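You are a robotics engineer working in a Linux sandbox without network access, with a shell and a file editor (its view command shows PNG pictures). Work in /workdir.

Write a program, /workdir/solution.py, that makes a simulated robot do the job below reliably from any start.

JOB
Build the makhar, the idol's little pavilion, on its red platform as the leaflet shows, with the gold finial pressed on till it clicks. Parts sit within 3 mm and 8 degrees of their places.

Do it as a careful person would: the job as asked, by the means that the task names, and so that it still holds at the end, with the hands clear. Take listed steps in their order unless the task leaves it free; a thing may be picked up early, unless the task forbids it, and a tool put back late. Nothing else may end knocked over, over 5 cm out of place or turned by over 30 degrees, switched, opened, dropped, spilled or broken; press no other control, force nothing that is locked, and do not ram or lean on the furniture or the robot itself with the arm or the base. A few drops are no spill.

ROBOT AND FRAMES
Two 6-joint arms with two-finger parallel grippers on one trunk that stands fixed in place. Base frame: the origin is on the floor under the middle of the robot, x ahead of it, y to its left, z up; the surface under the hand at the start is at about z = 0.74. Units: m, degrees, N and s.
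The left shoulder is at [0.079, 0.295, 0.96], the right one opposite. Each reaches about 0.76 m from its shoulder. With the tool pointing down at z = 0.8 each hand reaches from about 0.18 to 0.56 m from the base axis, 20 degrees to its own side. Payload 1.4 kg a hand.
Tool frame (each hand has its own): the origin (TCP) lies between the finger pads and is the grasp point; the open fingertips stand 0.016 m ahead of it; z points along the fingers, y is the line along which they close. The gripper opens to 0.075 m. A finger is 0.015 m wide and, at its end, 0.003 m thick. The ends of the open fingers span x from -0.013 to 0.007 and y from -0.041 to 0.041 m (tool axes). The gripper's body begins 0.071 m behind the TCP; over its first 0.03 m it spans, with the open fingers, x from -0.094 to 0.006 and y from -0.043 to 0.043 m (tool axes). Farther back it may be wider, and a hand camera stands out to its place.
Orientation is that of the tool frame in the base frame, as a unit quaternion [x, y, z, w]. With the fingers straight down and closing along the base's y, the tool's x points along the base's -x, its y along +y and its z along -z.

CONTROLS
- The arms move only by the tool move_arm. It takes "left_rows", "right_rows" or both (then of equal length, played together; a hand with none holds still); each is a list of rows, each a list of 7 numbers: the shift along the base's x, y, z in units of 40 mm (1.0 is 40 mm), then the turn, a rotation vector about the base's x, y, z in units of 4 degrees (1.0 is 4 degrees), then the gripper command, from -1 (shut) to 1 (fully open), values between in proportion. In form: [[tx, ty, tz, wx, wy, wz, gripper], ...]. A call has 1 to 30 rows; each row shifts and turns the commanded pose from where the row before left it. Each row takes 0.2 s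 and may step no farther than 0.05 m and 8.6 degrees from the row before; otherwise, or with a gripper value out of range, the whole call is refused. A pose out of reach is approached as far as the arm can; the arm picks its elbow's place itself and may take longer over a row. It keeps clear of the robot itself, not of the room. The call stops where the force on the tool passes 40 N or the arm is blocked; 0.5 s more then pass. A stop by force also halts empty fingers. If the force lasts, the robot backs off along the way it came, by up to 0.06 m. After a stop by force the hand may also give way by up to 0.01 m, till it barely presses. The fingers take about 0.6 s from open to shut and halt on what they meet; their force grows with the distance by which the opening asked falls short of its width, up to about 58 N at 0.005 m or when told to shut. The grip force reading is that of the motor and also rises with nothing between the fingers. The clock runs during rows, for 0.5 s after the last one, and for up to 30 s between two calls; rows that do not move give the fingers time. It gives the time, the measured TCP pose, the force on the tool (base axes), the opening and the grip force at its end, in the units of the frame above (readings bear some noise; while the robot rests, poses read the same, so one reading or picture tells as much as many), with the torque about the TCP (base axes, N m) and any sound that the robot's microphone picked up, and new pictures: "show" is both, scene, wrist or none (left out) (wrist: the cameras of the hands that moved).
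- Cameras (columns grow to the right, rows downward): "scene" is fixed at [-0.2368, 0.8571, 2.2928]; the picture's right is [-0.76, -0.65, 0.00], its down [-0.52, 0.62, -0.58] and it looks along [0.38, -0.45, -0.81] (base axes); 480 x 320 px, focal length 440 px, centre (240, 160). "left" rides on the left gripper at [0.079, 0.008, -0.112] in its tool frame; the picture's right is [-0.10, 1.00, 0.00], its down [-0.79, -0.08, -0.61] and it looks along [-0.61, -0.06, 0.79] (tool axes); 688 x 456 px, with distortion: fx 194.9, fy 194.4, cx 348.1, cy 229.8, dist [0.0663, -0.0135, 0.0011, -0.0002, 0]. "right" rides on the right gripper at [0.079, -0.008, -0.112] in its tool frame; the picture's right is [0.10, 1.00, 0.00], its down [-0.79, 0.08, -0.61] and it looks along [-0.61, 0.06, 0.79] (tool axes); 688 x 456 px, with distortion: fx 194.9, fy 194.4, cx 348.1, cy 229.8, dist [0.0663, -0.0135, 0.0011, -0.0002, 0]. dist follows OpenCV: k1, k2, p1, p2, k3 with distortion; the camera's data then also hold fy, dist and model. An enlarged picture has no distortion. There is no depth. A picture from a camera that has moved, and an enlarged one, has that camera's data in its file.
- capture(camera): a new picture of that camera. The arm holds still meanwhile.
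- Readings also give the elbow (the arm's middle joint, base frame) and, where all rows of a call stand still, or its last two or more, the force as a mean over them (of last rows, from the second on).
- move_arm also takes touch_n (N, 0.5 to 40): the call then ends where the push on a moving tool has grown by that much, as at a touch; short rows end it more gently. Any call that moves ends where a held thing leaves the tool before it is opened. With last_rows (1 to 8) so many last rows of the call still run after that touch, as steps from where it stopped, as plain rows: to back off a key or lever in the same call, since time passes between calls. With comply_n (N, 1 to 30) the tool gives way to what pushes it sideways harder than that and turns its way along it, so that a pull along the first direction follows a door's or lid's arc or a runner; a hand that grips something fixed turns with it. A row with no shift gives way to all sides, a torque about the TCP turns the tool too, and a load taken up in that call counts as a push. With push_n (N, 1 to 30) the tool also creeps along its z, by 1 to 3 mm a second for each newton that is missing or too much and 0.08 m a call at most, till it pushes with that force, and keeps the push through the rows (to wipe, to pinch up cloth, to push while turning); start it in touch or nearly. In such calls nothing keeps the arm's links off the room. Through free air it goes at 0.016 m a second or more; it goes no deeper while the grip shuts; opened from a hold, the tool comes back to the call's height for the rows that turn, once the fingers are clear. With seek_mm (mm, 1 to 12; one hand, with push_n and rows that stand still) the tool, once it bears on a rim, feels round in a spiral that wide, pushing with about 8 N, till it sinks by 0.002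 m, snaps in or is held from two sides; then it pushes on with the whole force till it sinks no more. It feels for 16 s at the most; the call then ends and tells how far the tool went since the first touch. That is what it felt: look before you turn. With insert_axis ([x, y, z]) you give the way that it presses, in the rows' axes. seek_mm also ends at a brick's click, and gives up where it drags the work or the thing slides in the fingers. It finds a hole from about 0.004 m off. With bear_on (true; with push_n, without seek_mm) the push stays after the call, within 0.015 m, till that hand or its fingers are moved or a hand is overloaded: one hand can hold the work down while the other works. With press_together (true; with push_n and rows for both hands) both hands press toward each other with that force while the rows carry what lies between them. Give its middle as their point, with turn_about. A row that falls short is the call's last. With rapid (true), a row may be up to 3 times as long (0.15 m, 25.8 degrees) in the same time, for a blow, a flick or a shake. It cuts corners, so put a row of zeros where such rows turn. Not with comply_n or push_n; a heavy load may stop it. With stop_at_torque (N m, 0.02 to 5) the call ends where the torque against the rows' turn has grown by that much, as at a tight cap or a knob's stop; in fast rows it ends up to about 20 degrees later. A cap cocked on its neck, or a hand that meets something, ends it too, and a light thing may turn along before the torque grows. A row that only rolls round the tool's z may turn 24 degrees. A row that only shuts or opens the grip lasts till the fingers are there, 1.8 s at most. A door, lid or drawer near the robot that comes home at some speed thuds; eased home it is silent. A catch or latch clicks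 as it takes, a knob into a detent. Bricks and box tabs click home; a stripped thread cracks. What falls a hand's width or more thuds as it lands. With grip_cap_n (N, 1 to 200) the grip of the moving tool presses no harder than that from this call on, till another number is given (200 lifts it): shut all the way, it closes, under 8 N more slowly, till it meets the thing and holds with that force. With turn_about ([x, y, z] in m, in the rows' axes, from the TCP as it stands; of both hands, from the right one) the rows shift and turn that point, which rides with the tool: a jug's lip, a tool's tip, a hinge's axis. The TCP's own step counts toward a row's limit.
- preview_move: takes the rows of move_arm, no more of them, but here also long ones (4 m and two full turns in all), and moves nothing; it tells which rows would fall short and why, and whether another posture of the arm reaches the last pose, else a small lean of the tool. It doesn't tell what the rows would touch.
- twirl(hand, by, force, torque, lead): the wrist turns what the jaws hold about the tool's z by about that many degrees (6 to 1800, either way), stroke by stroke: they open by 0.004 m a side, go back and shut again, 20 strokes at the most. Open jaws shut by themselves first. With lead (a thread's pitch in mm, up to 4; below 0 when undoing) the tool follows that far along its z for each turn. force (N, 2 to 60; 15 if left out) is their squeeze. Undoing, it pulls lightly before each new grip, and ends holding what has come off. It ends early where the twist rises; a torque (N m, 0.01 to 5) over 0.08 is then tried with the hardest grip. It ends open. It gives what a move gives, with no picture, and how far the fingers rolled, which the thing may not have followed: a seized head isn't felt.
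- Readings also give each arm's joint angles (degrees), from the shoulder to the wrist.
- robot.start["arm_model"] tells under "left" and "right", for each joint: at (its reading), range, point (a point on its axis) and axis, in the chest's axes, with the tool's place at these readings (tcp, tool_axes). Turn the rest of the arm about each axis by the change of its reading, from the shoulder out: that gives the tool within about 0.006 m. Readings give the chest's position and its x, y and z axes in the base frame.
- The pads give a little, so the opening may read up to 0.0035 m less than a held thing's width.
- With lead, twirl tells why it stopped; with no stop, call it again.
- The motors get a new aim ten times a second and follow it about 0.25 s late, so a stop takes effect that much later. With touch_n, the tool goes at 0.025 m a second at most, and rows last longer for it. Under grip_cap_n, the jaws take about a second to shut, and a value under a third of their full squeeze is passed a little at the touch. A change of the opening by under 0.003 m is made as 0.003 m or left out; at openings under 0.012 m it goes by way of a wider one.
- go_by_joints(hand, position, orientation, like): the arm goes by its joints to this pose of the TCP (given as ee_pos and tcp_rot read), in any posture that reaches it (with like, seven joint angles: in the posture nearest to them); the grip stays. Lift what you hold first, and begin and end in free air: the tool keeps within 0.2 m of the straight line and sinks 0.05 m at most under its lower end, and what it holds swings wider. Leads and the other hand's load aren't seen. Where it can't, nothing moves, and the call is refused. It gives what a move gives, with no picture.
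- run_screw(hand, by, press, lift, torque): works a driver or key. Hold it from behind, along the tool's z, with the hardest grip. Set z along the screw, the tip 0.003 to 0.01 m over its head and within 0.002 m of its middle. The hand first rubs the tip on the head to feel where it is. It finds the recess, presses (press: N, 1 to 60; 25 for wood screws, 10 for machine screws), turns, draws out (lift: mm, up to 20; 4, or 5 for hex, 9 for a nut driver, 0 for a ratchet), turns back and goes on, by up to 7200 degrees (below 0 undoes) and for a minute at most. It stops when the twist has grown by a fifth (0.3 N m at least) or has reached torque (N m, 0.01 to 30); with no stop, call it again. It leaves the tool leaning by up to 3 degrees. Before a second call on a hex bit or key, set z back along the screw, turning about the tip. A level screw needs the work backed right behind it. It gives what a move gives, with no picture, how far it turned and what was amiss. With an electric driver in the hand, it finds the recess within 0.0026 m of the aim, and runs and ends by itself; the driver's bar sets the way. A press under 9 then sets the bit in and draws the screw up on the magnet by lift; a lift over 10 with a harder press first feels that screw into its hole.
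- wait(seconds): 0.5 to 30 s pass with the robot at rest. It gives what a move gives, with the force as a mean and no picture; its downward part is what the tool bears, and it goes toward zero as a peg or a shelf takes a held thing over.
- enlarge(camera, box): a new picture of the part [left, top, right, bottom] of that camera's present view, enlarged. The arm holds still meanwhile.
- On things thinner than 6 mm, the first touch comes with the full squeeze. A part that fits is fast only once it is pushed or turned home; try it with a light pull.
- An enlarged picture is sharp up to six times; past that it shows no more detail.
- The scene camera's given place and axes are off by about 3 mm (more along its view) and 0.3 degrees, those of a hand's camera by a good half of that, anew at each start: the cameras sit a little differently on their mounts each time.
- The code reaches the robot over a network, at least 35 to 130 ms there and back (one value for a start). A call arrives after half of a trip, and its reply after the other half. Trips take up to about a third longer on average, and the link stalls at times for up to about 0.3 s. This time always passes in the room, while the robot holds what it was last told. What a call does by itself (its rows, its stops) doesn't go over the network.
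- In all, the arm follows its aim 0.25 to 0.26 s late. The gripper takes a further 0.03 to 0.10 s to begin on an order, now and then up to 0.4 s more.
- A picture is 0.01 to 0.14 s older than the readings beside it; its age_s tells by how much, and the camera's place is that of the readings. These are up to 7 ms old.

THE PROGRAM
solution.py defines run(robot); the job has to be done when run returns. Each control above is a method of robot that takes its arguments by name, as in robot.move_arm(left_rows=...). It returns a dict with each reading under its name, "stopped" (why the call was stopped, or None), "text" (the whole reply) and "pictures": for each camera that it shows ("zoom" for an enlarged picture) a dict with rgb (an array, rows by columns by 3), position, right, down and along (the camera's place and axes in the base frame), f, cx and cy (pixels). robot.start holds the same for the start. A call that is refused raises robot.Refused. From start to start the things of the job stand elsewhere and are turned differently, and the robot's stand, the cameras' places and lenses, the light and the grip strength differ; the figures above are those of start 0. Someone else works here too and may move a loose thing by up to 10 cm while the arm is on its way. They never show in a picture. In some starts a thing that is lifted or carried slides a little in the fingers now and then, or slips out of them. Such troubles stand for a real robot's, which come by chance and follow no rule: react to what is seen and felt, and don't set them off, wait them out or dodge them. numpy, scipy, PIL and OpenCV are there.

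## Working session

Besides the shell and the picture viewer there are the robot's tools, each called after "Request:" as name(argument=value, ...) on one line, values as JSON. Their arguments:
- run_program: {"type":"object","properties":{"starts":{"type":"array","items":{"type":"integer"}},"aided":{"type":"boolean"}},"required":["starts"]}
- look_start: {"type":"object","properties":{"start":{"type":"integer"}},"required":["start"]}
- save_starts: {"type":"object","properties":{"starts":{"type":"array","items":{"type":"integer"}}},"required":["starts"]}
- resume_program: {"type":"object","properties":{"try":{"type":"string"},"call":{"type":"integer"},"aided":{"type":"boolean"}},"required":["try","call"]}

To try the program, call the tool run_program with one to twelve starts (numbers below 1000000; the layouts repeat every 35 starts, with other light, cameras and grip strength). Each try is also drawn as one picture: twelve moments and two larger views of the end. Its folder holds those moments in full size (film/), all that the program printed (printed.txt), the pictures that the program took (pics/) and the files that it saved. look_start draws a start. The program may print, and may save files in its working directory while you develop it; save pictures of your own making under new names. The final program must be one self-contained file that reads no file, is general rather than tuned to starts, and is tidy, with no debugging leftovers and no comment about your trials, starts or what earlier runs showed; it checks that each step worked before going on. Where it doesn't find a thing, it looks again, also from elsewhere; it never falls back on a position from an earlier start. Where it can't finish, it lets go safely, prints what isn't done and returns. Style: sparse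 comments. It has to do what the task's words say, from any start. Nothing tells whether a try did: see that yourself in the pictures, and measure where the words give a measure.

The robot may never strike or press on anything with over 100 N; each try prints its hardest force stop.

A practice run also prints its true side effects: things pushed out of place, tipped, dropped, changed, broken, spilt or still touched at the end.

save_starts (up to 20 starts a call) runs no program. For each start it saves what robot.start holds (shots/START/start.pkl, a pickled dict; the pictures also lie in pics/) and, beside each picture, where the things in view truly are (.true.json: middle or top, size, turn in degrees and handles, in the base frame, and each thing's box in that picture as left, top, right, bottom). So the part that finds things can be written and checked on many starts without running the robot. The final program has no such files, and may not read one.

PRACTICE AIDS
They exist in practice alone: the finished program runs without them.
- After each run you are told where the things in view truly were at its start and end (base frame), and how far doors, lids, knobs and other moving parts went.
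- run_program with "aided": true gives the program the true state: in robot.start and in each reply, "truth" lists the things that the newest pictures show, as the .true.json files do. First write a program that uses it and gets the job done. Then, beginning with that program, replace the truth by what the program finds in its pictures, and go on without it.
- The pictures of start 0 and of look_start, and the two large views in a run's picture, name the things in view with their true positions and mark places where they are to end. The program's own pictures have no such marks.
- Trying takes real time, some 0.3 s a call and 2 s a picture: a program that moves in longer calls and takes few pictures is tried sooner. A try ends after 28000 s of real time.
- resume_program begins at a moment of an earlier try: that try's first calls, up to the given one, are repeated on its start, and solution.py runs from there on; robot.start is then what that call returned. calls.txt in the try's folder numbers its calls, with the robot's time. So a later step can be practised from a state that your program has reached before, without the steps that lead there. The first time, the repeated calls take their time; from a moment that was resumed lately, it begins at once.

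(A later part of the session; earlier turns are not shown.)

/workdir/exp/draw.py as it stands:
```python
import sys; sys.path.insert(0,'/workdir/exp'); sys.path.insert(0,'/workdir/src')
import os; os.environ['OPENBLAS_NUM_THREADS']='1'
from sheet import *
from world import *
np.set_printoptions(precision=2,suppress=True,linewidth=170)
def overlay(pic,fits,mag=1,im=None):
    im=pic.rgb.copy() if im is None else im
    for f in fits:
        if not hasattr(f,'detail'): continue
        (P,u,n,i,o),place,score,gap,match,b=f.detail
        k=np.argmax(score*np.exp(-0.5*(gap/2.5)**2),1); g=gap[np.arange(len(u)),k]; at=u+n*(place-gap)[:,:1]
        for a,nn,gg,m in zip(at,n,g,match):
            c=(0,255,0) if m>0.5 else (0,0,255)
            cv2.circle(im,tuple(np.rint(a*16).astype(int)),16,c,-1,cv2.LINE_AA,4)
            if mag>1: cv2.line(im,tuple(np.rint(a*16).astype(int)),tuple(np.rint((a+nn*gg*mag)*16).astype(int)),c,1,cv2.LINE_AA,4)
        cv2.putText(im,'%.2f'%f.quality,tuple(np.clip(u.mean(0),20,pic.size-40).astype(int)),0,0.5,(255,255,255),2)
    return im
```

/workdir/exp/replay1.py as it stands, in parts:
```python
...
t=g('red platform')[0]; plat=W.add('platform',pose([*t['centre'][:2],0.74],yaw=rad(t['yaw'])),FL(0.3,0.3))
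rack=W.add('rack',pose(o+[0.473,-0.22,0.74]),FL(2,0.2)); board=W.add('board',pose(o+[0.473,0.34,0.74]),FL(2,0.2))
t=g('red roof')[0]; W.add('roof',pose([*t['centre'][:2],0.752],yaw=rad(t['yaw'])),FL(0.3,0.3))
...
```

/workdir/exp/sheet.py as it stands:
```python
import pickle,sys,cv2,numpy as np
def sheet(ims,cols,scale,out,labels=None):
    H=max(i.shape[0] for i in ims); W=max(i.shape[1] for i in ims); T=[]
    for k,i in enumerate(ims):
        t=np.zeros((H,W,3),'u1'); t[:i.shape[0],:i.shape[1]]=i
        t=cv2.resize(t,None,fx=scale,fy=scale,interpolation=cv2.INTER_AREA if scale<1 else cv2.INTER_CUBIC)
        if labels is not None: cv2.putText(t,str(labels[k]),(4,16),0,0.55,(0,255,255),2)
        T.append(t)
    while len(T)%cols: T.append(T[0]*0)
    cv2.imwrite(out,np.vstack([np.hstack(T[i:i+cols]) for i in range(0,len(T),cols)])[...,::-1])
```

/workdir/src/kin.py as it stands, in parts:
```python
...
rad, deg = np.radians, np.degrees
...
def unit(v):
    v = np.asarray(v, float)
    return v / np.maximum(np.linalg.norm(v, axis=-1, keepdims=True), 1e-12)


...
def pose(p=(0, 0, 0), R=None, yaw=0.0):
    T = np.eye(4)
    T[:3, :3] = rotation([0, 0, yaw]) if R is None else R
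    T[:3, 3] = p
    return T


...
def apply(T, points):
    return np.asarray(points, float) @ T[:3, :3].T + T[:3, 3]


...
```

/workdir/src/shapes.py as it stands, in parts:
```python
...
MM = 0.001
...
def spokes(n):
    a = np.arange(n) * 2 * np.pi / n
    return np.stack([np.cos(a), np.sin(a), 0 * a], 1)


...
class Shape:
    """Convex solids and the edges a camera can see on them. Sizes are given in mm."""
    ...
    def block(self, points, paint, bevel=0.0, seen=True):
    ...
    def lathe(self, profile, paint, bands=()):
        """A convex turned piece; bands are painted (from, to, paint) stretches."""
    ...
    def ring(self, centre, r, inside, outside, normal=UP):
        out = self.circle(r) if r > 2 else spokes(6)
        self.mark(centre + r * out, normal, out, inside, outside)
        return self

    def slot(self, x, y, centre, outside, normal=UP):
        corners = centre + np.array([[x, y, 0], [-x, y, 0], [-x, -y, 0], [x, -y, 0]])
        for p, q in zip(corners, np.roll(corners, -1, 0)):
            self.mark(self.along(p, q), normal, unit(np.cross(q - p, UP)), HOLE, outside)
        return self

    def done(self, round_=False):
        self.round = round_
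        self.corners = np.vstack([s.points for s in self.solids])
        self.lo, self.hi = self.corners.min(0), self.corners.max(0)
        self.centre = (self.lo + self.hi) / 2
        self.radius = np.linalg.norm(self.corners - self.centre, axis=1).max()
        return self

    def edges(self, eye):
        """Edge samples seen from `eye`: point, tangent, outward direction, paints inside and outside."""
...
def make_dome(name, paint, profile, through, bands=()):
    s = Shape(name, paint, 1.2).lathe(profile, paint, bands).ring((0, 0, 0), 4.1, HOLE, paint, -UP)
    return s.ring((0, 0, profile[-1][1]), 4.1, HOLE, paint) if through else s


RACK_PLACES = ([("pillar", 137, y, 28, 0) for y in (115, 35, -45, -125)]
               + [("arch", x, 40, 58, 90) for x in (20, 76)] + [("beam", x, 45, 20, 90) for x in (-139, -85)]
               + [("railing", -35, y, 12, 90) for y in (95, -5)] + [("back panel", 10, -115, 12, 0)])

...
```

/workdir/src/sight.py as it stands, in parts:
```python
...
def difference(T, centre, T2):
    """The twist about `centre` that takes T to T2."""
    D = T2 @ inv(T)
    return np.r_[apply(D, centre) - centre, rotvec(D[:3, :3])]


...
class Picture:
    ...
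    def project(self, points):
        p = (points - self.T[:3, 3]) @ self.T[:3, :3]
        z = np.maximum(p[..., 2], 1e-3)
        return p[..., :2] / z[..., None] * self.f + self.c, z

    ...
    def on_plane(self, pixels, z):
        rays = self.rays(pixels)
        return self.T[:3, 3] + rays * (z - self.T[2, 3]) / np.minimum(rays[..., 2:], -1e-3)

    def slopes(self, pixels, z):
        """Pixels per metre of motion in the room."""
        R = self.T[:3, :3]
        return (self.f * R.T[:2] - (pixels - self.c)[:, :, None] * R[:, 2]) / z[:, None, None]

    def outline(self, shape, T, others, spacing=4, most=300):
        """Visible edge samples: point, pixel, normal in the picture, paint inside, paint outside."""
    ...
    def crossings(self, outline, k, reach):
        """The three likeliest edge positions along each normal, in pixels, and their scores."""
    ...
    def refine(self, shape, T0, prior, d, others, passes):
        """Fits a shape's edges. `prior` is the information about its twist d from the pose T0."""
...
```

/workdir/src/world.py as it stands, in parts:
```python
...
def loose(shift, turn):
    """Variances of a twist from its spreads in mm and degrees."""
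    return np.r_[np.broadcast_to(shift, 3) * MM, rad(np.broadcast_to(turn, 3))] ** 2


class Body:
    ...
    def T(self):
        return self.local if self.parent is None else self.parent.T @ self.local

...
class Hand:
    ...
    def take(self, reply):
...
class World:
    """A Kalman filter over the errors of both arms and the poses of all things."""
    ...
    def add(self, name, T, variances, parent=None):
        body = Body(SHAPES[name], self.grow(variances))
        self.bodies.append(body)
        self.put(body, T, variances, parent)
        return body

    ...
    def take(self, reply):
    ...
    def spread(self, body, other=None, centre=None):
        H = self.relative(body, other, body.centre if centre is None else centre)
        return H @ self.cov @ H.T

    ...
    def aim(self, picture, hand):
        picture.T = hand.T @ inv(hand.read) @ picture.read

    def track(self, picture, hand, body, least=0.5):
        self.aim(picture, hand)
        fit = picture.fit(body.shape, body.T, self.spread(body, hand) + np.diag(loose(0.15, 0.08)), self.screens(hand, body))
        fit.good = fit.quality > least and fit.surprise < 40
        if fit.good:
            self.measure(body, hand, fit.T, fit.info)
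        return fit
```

View /tmp/a.png

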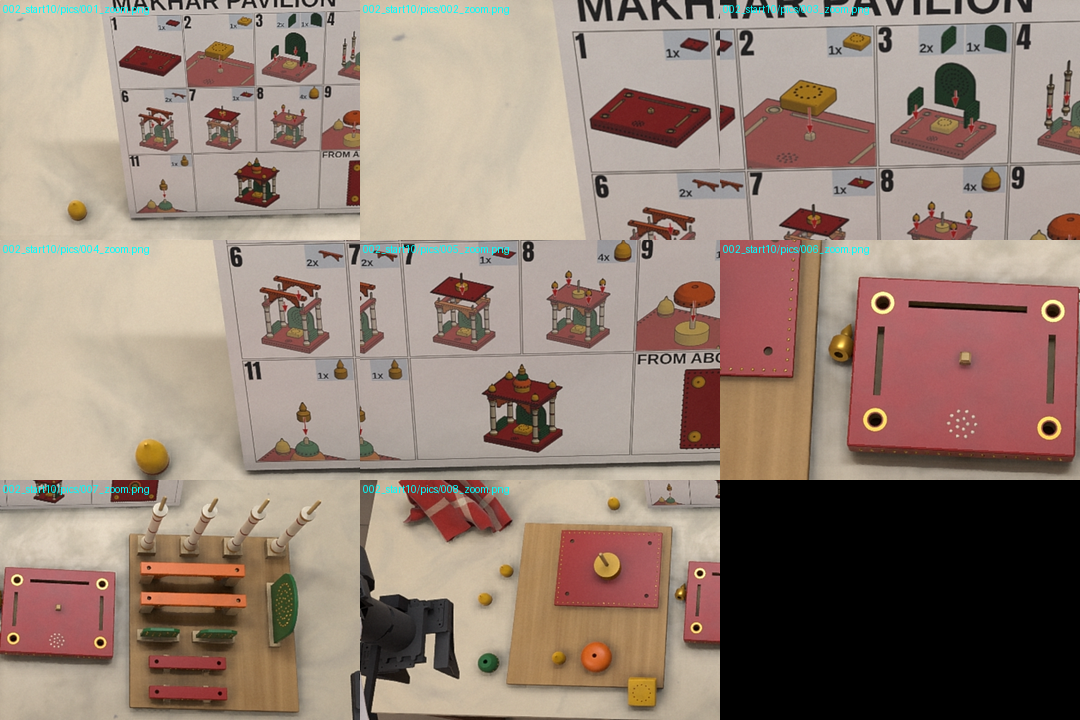

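View /tmp/b.png

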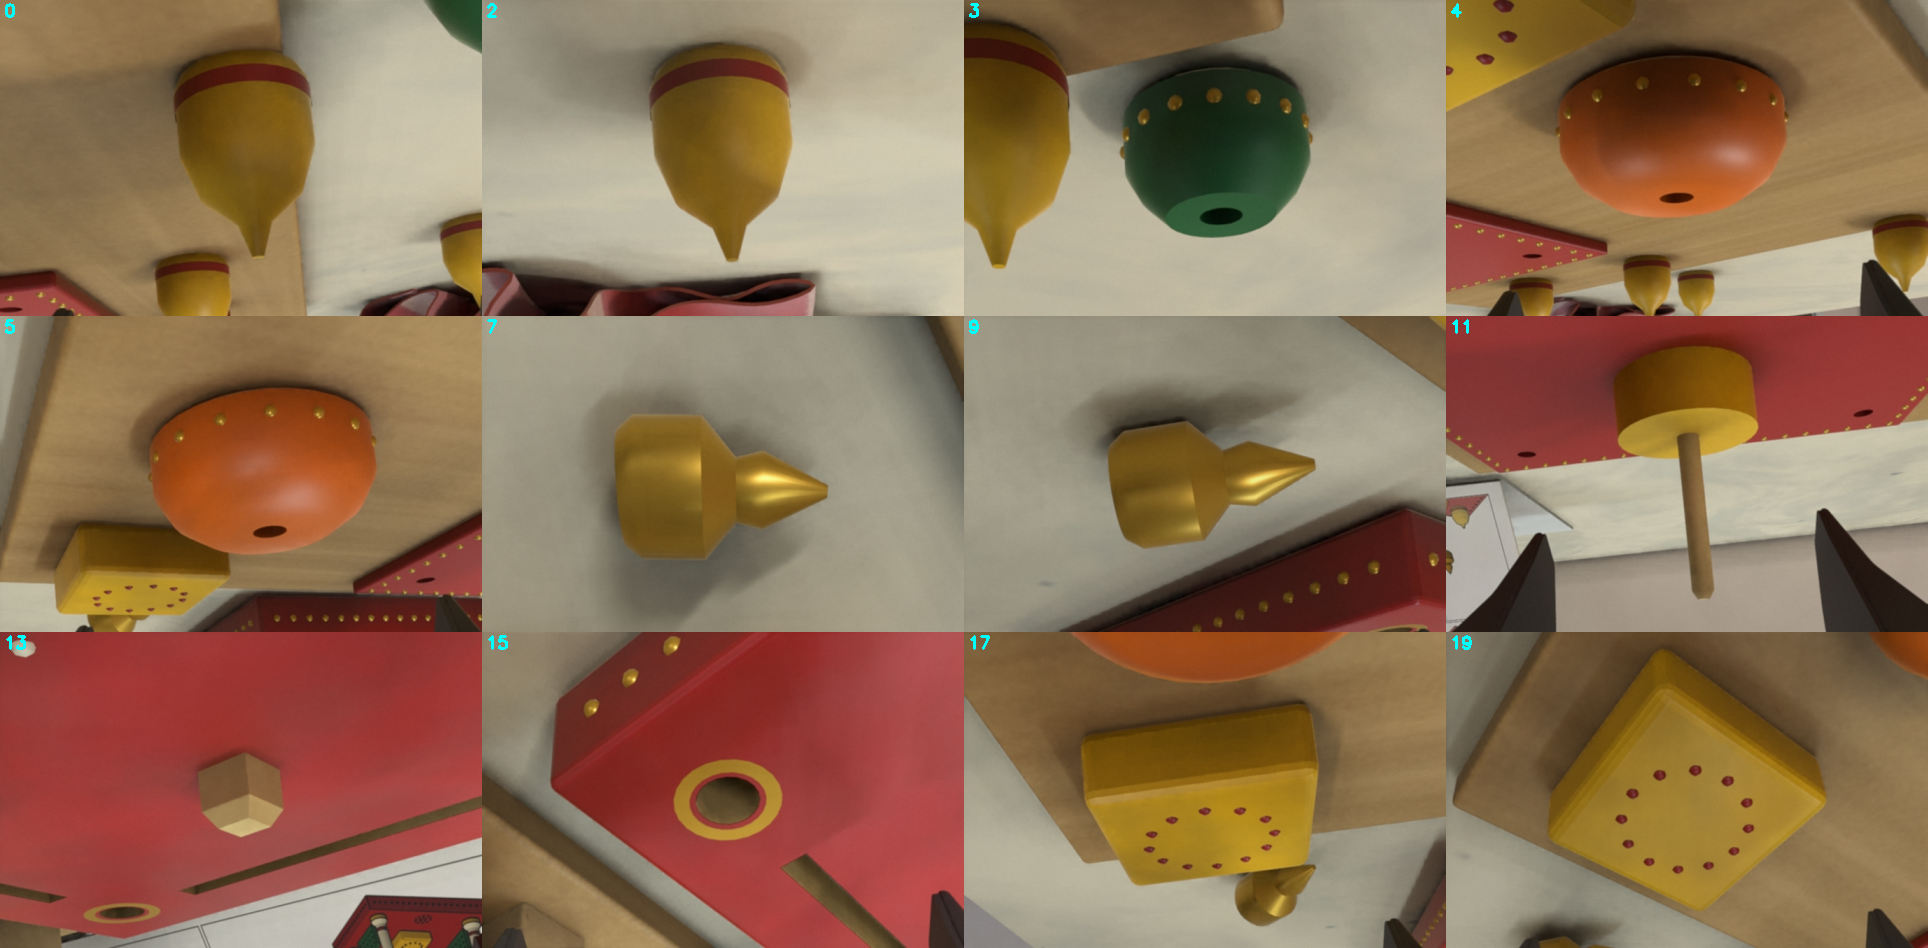

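```bash
cd /workdir && python3 - <<'E'
import re
s=open('src/shapes.py').read()
s=s.replace('''[("pillar", 137, y, 28, 0) for y in (115, 35, -45, -125)]''','''[("pillar", 137, y, 28, 0) for y in (120, 40, -40, -120)]''')
s=s.replace('''[("arch", x, 40, 58, 90)''','''[("arch", x, 45, 58, 90)''').replace('''[("beam", x, 45, 20, 90)''','''[("beam", x, 50, 20, 90)''')
s=s.replace('''for y in (95, -5)] + [("back panel", 10, -115, 12, 0)]''','''for y in (100, 0)] + [("back panel", 10, -110, 12, 0)]''')
open('src/shapes.py','w').write(s)
s=open('exp/replay1.py').read()
s=s.replace('-0.22,0.74','-0.225,0.74').replace('0.34,0.74','0.345,0.74')
open('exp/replay1.py','w').write(s)
E
cat > exp/replay2.py <<'E'
# calibrated camera poses for all stored shots -> /tmp/views{st}.pkl
from draw import *
import json
st=int(sys.argv[1])
S=pickle.load(open(f'/workdir/runs/007_start{st}/shots.pkl','rb'))
n7=len(S)
if st==13: S+=pickle.load(open(f'/workdir/runs/008_start{st}/shots.pkl','rb'))
tr={(t['name'],tuple(t['centre'])):t for c in ['scene','left','right'] for t in json.load(open(f'/workdir/shots/{st}/pics/000_{c}.true.json'))['things']}.values()
g=lambda n:[t for t in tr if t['name']==n]
pil=np.array([t['centre'] for t in g('cream pillar')]); o=np.array([pil[0,0]-0.61,pil[:,1].max()+0.105,0])
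W=World(); FL=lambda a,b:loose([a,a,0.02],[0.01,0.01,b])
t=g('red platform')[0]; plat=W.add('platform',pose([*t['centre'][:2],0.74],yaw=rad(t['yaw'])),FL(0.5,0.3))
rack=W.add('rack',pose(o+[0.473,-0.225,0.74]),FL(1,0.2)); board=W.add('board',pose(o+[0.473,0.345,0.74]),FL(1,0.2))
t=g('red roof')[0]; W.add('roof',pose([*t['centre'][:2],0.752],yaw=rad(t['yaw'])),FL(0.3,0.3))
t=g('yellow seat')[0]; W.add('seat',pose([*t['centre'][:2],0.752],yaw=rad(t['yaw'])),FL(0.3,0.3))
for n,x,y,z,a in RACK_PLACES: W.add(n,rack.T@pose(np.array([x,y,z])*MM,yaw=rad(a)),loose(0.3,0.3))
last=None; V=[]; group=[]; Q={}
def flush():
    for i,pic,h in group:
        W.aim(pic,h); V.append(dict(i=i,tag=S[i]['tag'],T=pic.T.copy(),hands={k:(x.T.copy(),x.width) for k,x in W.hands.items()},cam=h.name,bodies=[(b.name,b.T.copy()) for b in W.bodies]))
    group.clear()
for i,s in enumerate(S):
    if s['cam']=='scene' or s['tag']=='fingers': continue
    if s['r']['time_s']!=last: flush(); W.take(s['r']); last=s['r']['time_s']
    h=W.hands[s['cam']]; pic=Picture(s['pic']); T0=h.T.copy()
    for b in sorted(W.bodies,key=lambda b:b.name in('rack','board')):
        f=W.track(pic,h,b)
        if f.count: Q.setdefault(b.name,[]).append((f.quality,f.surprise,f.detail[5]))
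    group.append((i,pic,h))
    if s['tag']=='plat' and len(sys.argv)>2:
        d=difference(T0,T0[:3,3],h.T); print(i,s['cam'][0],d[:3]*1000,deg(d[3:]))
flush()
for k,v in Q.items(): v=np.array(v); print(k,len(v),'q',np.percentile(v[:,0],[10,50,90]),'sur',np.percentile(v[:,1],[50,90]),'bias',np.median(v[:,2]).round(2))
for h in W.hands.values(): e=h.error; print(h.name,'dq',deg(e[6:12]),'sag',deg(e[12:17]),'play',deg(e[17:23]),'base',e[23:26]*1000,deg(e[26:29]),'tool',e[29:32]*1000,deg(e[32:35]))
pickle.dump(V,open(f'/tmp/views{st}.pkl','wb'))
E
cd exp && for s in 13 19 8; do python3 replay2.py $s; done
```

```text
platform 172 q [0.71 0.81 0.92] sur [1.4 6.6] bias -0.17
roof 122 q [0.7  0.85 0.99] sur [1.52 7.17] bias -0.25
rack 106 q [0.92 0.99 1.  ] sur [0.28 1.74] bias -0.05
board 132 q [0.86 0.99 1.  ] sur [0.32 1.96] bias -0.08
seat 43 q [0.38 0.69 0.9 ] sur [1.56 4.25] bias -0.37
pillar 242 q [0.57 0.75 0.84] sur [ 1.53 23.31] bias -0.05
arch 216 q [0.86 0.91 0.98] sur [0.85 3.07] bias -0.24
beam 74 q [0.79 0.94 0.98] sur [0.91 4.61] bias -0.32
railing 113 q [0.8  0.95 0.98] sur [0.67 2.01] bias -0.25
back panel 37 q [0.88 0.98 0.99] sur [0.39 1.24] bias -0.15
left dq [-0.2   0.61 -0.13 -1.26  1.09  0.42] sag [0.21 0.35 0.64 0.32 0.01] play [-0.13 -0.02  0.01 -0.01 -0.11 -0.04] base [-5.06 -0.86  0.81] [ 0.13 -0.92 -0.2 ] tool [ 3.27 -0.29 -1.76] [0.03 0.35 0.29]
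right dq [-0.17 -0.19  0.26 -1.41  1.   -1.32] sag [ 0.4   0.47  0.32  0.48 -0.02] play [-0.13 -0.04 -0.   -0.01 -0.06 -0.04] base [-3.46  0.19  1.08] [-0.04 -0.67 -0.17] tool [-0.55 -1.4   0.92] [ 0.15  0.11 -0.47]
platform 158 q [0.67 0.8  0.91] sur [1.81 5.36] bias -0.12
pillar 202 q [0.16 0.57 0.74] sur [ 2.73 25.94] bias -0.12
arch 194 q [0.12 0.77 0.96] sur [1.56 5.81] bias -0.18
beam 71 q [0.81 0.91 0.98] sur [1.18 5.11] bias -0.42
railing 113 q [0.81 0.95 0.98] sur [0.72 2.55] bias -0.24
rack 101 q [0.7  0.96 1.  ] sur [0.37 3.64] bias -0.11
back panel 36 q [0.94 0.98 0.99] sur [0.78 3.7 ] bias -0.13
board 119 q [0.86 0.97 1.  ] sur [0.55 2.43] bias -0.04
roof 107 q [0.68 0.87 0.99] sur [1.45 4.98] bias -0.21
seat 34 q [0.49 0.88 0.94] sur [1.06 4.64] bias -0.47
left dq [ 0.03  0.43 -0.3  -0.36 -0.34  0.63] sag [0.35 0.16 0.55 0.54 0.02] play [-0.14 -0.03 -0.   -0.03 -0.06 -0.03] base [-1.68  1.   -0.65] [ 0.08 -0.82  0.03] tool [-1.05  0.81 -1.75] [-0.08  0.    0.2 ]
right dq [-0.05 -0.47  0.04  2.48  0.86  1.43] sag [ 0.49 -0.02  0.74  0.4   0.01] play [-0.17 -0.07 -0.   -0.04 -0.09 -0.02] base [10.18 -3.66 -2.25] [ 0.23 -0.22 -0.05] tool [-2.94 -0.3   1.05] [ 0.01 -0.03  0.86]
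platform 157 q [0.65 0.8  0.9 ] sur [1.86 6.29] bias -0.2
board 108 q [0.82 0.97 1.  ] sur [0.63 2.11] bias -0.05
roof 65 q [0.68 0.82 0.99] sur [2.25 7.86] bias -0.24
seat 26 q [0.38 0.72 0.85] sur [2.67 6.52] bias -0.47
pillar 244 q [0.51 0.68 0.81] sur [ 3.5  20.72] bias -0.04
arch 222 q [0.84 0.91 0.97] sur [1.75 7.19] bias -0.26
beam 75 q [0.81 0.94 0.98] sur [1.41 3.42] bias -0.46
railing 123 q [0.8  0.94 0.98] sur [0.77 3.12] bias -0.26
rack 108 q [0.92 0.98 1.  ] sur [1.   5.33] bias -0.03
back panel 42 q [0.87 0.97 0.99] sur [0.77 3.43] bias -0.17
left dq [ 0.24  0.05  0.63 -0.52 -1.69  2.59] sag [ 0.25 -0.26  0.8   0.31  0.  ] play [-0.14 -0.03  0.   -0.01 -0.09 -0.03] base [-1.27 -0.71  0.09] [ 0.16 -0.48  0.24] tool [ 2.78  1.08 -2.36] [ 0.21 -0.01  1.25]
right dq [-0.07  0.15  0.13  3.38 -0.56  0.5 ] sag [ 0.35  0.26  0.65  0.63 -0.02] play [-0.16 -0.06 -0.03 -0.05 -0.06 -0.04] base [14.81  1.34 -1.59] [-0.04 -0.78 -0.07] tool [ 0.47  0.12 -1.09] [ 0.2  -0.09  0.26]
```

```bash
cd /workdir && cat > exp/fitshape.py <<'E'
from draw import *
from scipy.spatial import cKDTree
def load(st):
    S=pickle.load(open(f'/workdir/runs/007_start{st}/shots.pkl','rb'))
    if st==13: S+=pickle.load(open(f'/workdir/runs/008_start{st}/shots.pkl','rb'))
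    V=pickle.load(open(f'/tmp/views{st}.pkl','rb'))
    for v in V:
        v['pic']=Picture(S[v['i']]['pic']); v['pic'].T=v['T']
        T,w=v['hands'][v['cam']]
        v['screens']=[(PALM,T)]+[(FINGERS[k],T@pose([0,k*w/2,0])) for k in(-1,1)]
    return {v['i']:v for v in V}
def dense(pic,shape,T):
    e=shape.edges(apply(inv(T),pic.T[:3,3])); P=apply(T,e[:,:3]); u,z=pic.project(P)
    S=pic.slopes(u,z)@T[:3,:3]; n=unit((S@e[:,3:6,None])[:,::-1,0]*[1,-1]); n*=np.sign((n*(S@e[:,6:9,None])[:,:,0]).sum(1,keepdims=True))
    return P,u,n
def fitshape(make,x0,obs,sd=2.0,iters=8,fixed=(),reach=9):
    """obs: list of dict(pic,T,spread(6 variances),others)"""
    x0=np.array(x0,float); x=x0.copy(); sd=np.broadcast_to(sd,x.shape).astype(float).copy(); sd[list(fixed)]=1e-3
    for o in obs: o['d']=np.zeros(6)
    for it in range(iters):
        sh=make(x); alt=[make(x+0.05*np.eye(len(x))[k]) for k in range(len(x))]
        A=np.diag(1/sd**2); b=(x0-x)/sd**2; qs=[]
        for o in obs:
            pic=o['pic']; prior=np.diag(1/o['spread'])
            if it==0: f=pic.fit(sh,o['T'],np.diag(o['spread']),o['others'])
            else: f=pic.refine(sh,o['T'],prior,o['d'],o['others'],[(0,9)])
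            o['fit']=f
            if not f.count: continue
            qs.append(f.quality); c=apply(o['T'],sh.centre); o['d']=difference(o['T'],c,f.T)
            out=pic.outline(sh,f.T,o['others'],3,600); P,u,n=out[:3]
            if len(u)<12: continue
            place,score=pic.crossings(out,0,reach); sig=np.geomspace(reach/2,1.2,iters)[it]
            w=score*np.exp(-.5*(place/sig)**2); w/=w.sum(1,keepdims=True)+0.1; g=(w*place).sum(1)/(w.sum(1)+1e-9); w=w.sum(1)/sig**2*0.3
            J=[]
            for s in alt:
                P2,u2,n2=dense(pic,s,f.T); k=cKDTree(np.hstack([P2*1000,n2*3])).query(np.hstack([P*1000,n*3]))[1]
                j=((u2[k]-u)*n).sum(1)/0.05; J.append(np.where(abs(j)<1.6*pic.f*0.001/pic.project(P)[1],j,0))
            al=(n[:,None]@pic.slopes(*pic.project(P)))[:,0]; K=np.hstack([al,np.cross(P-c,al)]); J=np.array(J).T
            M=np.linalg.inv((K.T*w)@K+prior); B=(J.T*w)@K
            A+=(J.T*w)@J-B@M@B.T; b+=J.T@(w*g)-B@M@(K.T@(w*g)-prior@o['d'])
        x=x+np.linalg.solve(A,b)
    print('q',np.round(np.percentile(qs,[10,50,90]),2),'\n x',x,'\n sd',np.sqrt(np.diag(np.linalg.inv(A))))
    return x
def show(obs,cols=3,scale=0.9,out='/tmp/a.png'):
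    sheet([overlay(o['pic'],[o['fit']],4) for o in obs],cols,scale,out)
E
cat > exp/fit1.py <<'E'
from fitshape import *
V=load(13)
def ob(i,px,z0,zc,R=np.eye(3),sp=None):
    v=V[210+i]; pic=v['pic']; p=pic.on_plane(np.array(px)/0.7,z0+zc); p[2]=z0
    return dict(pic=pic,T=pose(p,R),spread=loose([4,4,0.5],[0.3,0.3,0.01]) if sp is None else sp,others=v['screens'])
allo=[]
obs=[ob(0,(244,140),0.752,0.012),ob(2,(722-482,135),0.74,0.012)]
mk=lambda x:make_dome('c',YELLOW,[(x[0],0),(x[1],x[2]),(12,x[3]),(x[4],x[5]),(x[6],x[7]),(x[8],x[9])],False,[(x[11],x[12],RED)]).lathe([(x[8],x[9]),(x[10],32)],YELLOW).done(True)
fitshape(mk,[10.5,11.9,2.4,11,9.5,18,5.8,22.5,3,25,0.9,2.6,5.5],obs,1.5,14,reach=16); allo+=obs
obs=[ob(3,(1216-964,152),0.74,0.010)]
mk=lambda x:make_dome('g',GREEN,[(x[0],0),(x[1],x[2]),(x[3],x[4]),(x[5],x[6]),(x[7],x[8])],True).done(True)
fitshape(mk,[17,19,2,19,8,16.5,15,11,21],obs,1.5,14,reach=16); allo+=obs
obs=[ob(4,(1672-1446,137),0.752,0.012),ob(5,(263,470-316),0.752,0.012)]
mk=lambda x:make_dome('o',ORANGE,[(x[0],0),(x[1],x[2]),(x[3],x[4]),(x[5],x[6]),(x[7],x[8]),(x[9],x[10])],True).done(True)
fitshape(mk,[27,28.5,3,28.5,10,25.5,18,17,24,9,26],obs,1.5,14,reach=16); allo+=obs
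for o in allo: print(o['fit'].T[:3,3])
show(allo)
E
cd exp && time python3 fit1.py
```

```text
q [0.74 0.74 0.75] 
 x [10.89 11.95  2.32 12.43  9.18 20.35  6.59 22.8   3.1  25.66  0.86  2.9   5.84] 
 sd [0.18 0.12 0.47 0.34 0.2  0.36 0.93 0.82 0.17 0.28 0.12 0.12 0.12]
q [0.78 0.78 0.78] 
 x [17.04 18.93  1.19 19.04 10.56 16.78 15.75 11.39 21.36] 
 sd [0.98 0.2  0.54 0.19 0.74 0.33 0.62 0.21 0.45]
q [0.83 0.85 0.87] 
 x [24.79 28.1   3.72 28.12 13.32 24.4  20.07 17.06 25.06  9.   25.12] 
 sd [0.44 0.17 0.27 0.17 0.38 0.28 0.34 0.44 0.3  1.5  0.22]
[0.36 0.49 0.75]
[0.51 0.56 0.74]
[0.33 0.54 0.74]
[0.36 0.32 0.75]
[0.36 0.33 0.75]
real	0m1.995s
user	0m1.842s
sys	0m0.152s
```

View /tmp/a.png

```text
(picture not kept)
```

```bash
cd /workdir && cat > exp/fit2.py <<'E'
from fitshape import *
V=load(13)
def ob(i,px,z0,zc,R=np.eye(3),sp=None):
    v=V[210+i]; pic=v['pic']; p=pic.on_plane(np.array(px)/0.7,z0+zc); p[2]=z0
    return dict(pic=pic,T=pose(p,R),spread=loose([4,4,0.5],[0.3,0.3,0.01]) if sp is None else sp,others=v['screens'])
allo=[]
obs=[]
for i,a,b in((7,(615-482,486-316),(828-482,491-316)),(9,(1115-964,490-316),(1315-964,465-316))):
    pic=V[210+i]['pic']; A,B=(pic.on_plane(np.array(p)/0.7,0.7505) for p in(a,b)); z=unit(B-A); print(np.linalg.norm(B-A))
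    obs.append(dict(pic=pic,T=pose(A,np.stack([UP,np.cross(z,UP),z],1)),spread=loose([3,3,0.3],[0.2,0.2,3]),others=[]))
mk=lambda x:make_dome('f',GOLD,[(x[0],0),(x[1],x[2]),(x[1],x[3]),(x[4],x[5])],False).lathe([(x[4],x[5]),(x[6],x[7]),(x[8],x[9])],GOLD).done(True)
fitshape(mk,[8,10.5,2.5,12.5,4.5,17.5,5.5,21.5,0.8,31],obs,1.5,14,reach=16); allo+=obs
def views(name,tag,n,sp=loose(0.3,0.15),k=0):
    o=[]
    for v in V.values():
        if v['tag'] not in tag: continue
        B=[(m,T) for m,T in v['bodies']]; j=[j for j,b in enumerate(B) if b[0]==name][k]
        oth=v['screens']+[(SHAPES[m],T) for i,(m,T) in enumerate(B) if i!=j]
        u=v['pic'].outline(SHAPES[name],B[j][1],oth,4,2000)[1]
        if len(u)>40: o.append((v['pic'].f/v['pic'].project(B[j][1][:3,3])[1],dict(pic=v['pic'],T=B[j][1],spread=sp,others=oth)))
    o.sort(key=lambda t:-t[0]); return [t[1] for t in o[:n]]
def mkroof(x):
    s = Shape("roof", RED, 4).block(box(102, 79, (0, x[0])), RED, x[1])
    for a,b in POSTS: s.ring((a,b,x[0]),x[2],HOLE,RED)
    s.step=2
    return s.lathe([(x[3],x[0]),(x[3],x[4])],YELLOW).lathe([(x[5],x[4]),(x[5],x[6]),(x[7],84)],WOOD).done()
obs=views('roof',('roof','part'),20); fitshape(mkroof,[6,1,4.1,25,26,3,81,2],obs,1.5,10); allo+=obs[1:3]
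def mkseat(x):
    s = Shape("seat", YELLOW).block(box(x[0],x[0], (0, 18)), YELLOW, x[1])
    for out in spokes(12): s.ring(x[2]*out+x[3]*UP,x[4],RED,YELLOW)
    return s.done()
obs=views('seat',('loose','part'),8,loose([1,1,.3],[.2,.2,1])); fitshape(mkseat,[26,2,16,18.3,1.5],obs,1.,10); allo+=obs[:2]
def mkplat(x):
    s = Shape("platform", RED, 3).block(box(x[0],x[1], (0, DECK)), RED, x[2])
    for a,b in POSTS: s.ring((a,b,DECK),x[3],YELLOW,RED).ring((a,b,DECK),x[4],RED,YELLOW)
    s.slot(x[5],x[6],(0,x[7],DECK),RED).slot(x[6],x[8],(-x[9],0,DECK),RED).slot(x[6],x[8],(x[9],0,DECK),RED)
    s.step=1.5
    return s.block(np.vstack([box(x[10],x[10],(DECK,DECK+x[11]),(0,x[13])),box(x[12],x[12],[DECK+10],(0,x[13]))]),WOOD).done()
obs=views('platform',('plat','part'),24); fitshape(mkplat,[102,79,1.5,10.6,7.3,54.3,3.3,55,32.3,78,5,7.5,3,6],obs,1.,10); allo+=obs[:3]
def mkp(x):
    s = Shape("pillar", CREAM)
    s.lathe([(x[0],0),(x[0],x[1]),(x[2],x[3])],CREAM,[(0,x[1],YELLOW)])
    s.lathe([(x[2],x[3]),(x[2],x[4])],CREAM,[(x[5],x[6],RED),(x[7],x[8],RED),(x[9],x[10],RED)])
    s.lathe([(x[2],x[4]),(x[11],x[12]),(x[11],x[13])],CREAM,[(x[12],x[13],YELLOW)])
    return s.lathe([(x[14],x[13]),(x[14],x[15]),(x[16],197)],WOOD).done(True)
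obs=views('pillar',('pillars',),14)+views('pillar',('pillars',),10,k=1); fitshape(mkp,[13,7,8.5,18,132,24,29,74,79,122,127,12,144,151,3.4,192,1.6],obs,1.5,10); allo+=obs[:3]
show(allo,3,0.9)
E
cd exp && time python3 fit2.py
```

```text
0.03959872096818769
0.03809928705376686
q [0.56 0.56 0.57] 
 x [ 8.75 10.88  3.   13.18  6.2  19.79  5.25 20.62  1.   32.51] 
 sd [0.22 0.05 0.28 0.31 0.2  0.21 0.45 0.76 0.16 0.21]
q [0.88 0.93 0.97] 
 x [ 5.92  1.73  4.03 24.98 26.12  3.99 81.15  2.5 ] 
 sd [0.08 0.11 0.04 0.04 0.08 0.03 0.35 0.15]
q [0.27 0.75 0.92] 
 x [25.95  2.93 16.04 18.04  1.38] 
 sd [0.1  0.65 0.05 0.2  0.03]
q [0.83 0.9  0.94] 
 x [101.78  79.23   1.8   10.51   7.32  54.41   3.28  54.75  32.45  78.04   5.06   6.88   3.25   4.86] 
 sd [0.06 0.07 0.15 0.03 0.03 0.15 0.02 0.05 0.1  0.03 0.04 0.21 0.1  0.07]
q [0.79 0.84 0.88] 
 x [ 12.68   9.18   8.53  19.71 132.35  23.69  28.55  73.77  78.63 121.84 126.72  12.04 144.86 151.55   3.49 192.06   0.97] 
 sd [0.1  0.21 0.03 0.32 0.24 0.13 0.13 0.12 0.12 0.12 0.12 0.09 0.12 0.15 0.05 0.48 0.23]
real	0m14.601s
user	0m14.256s
sys	0m0.272s
```

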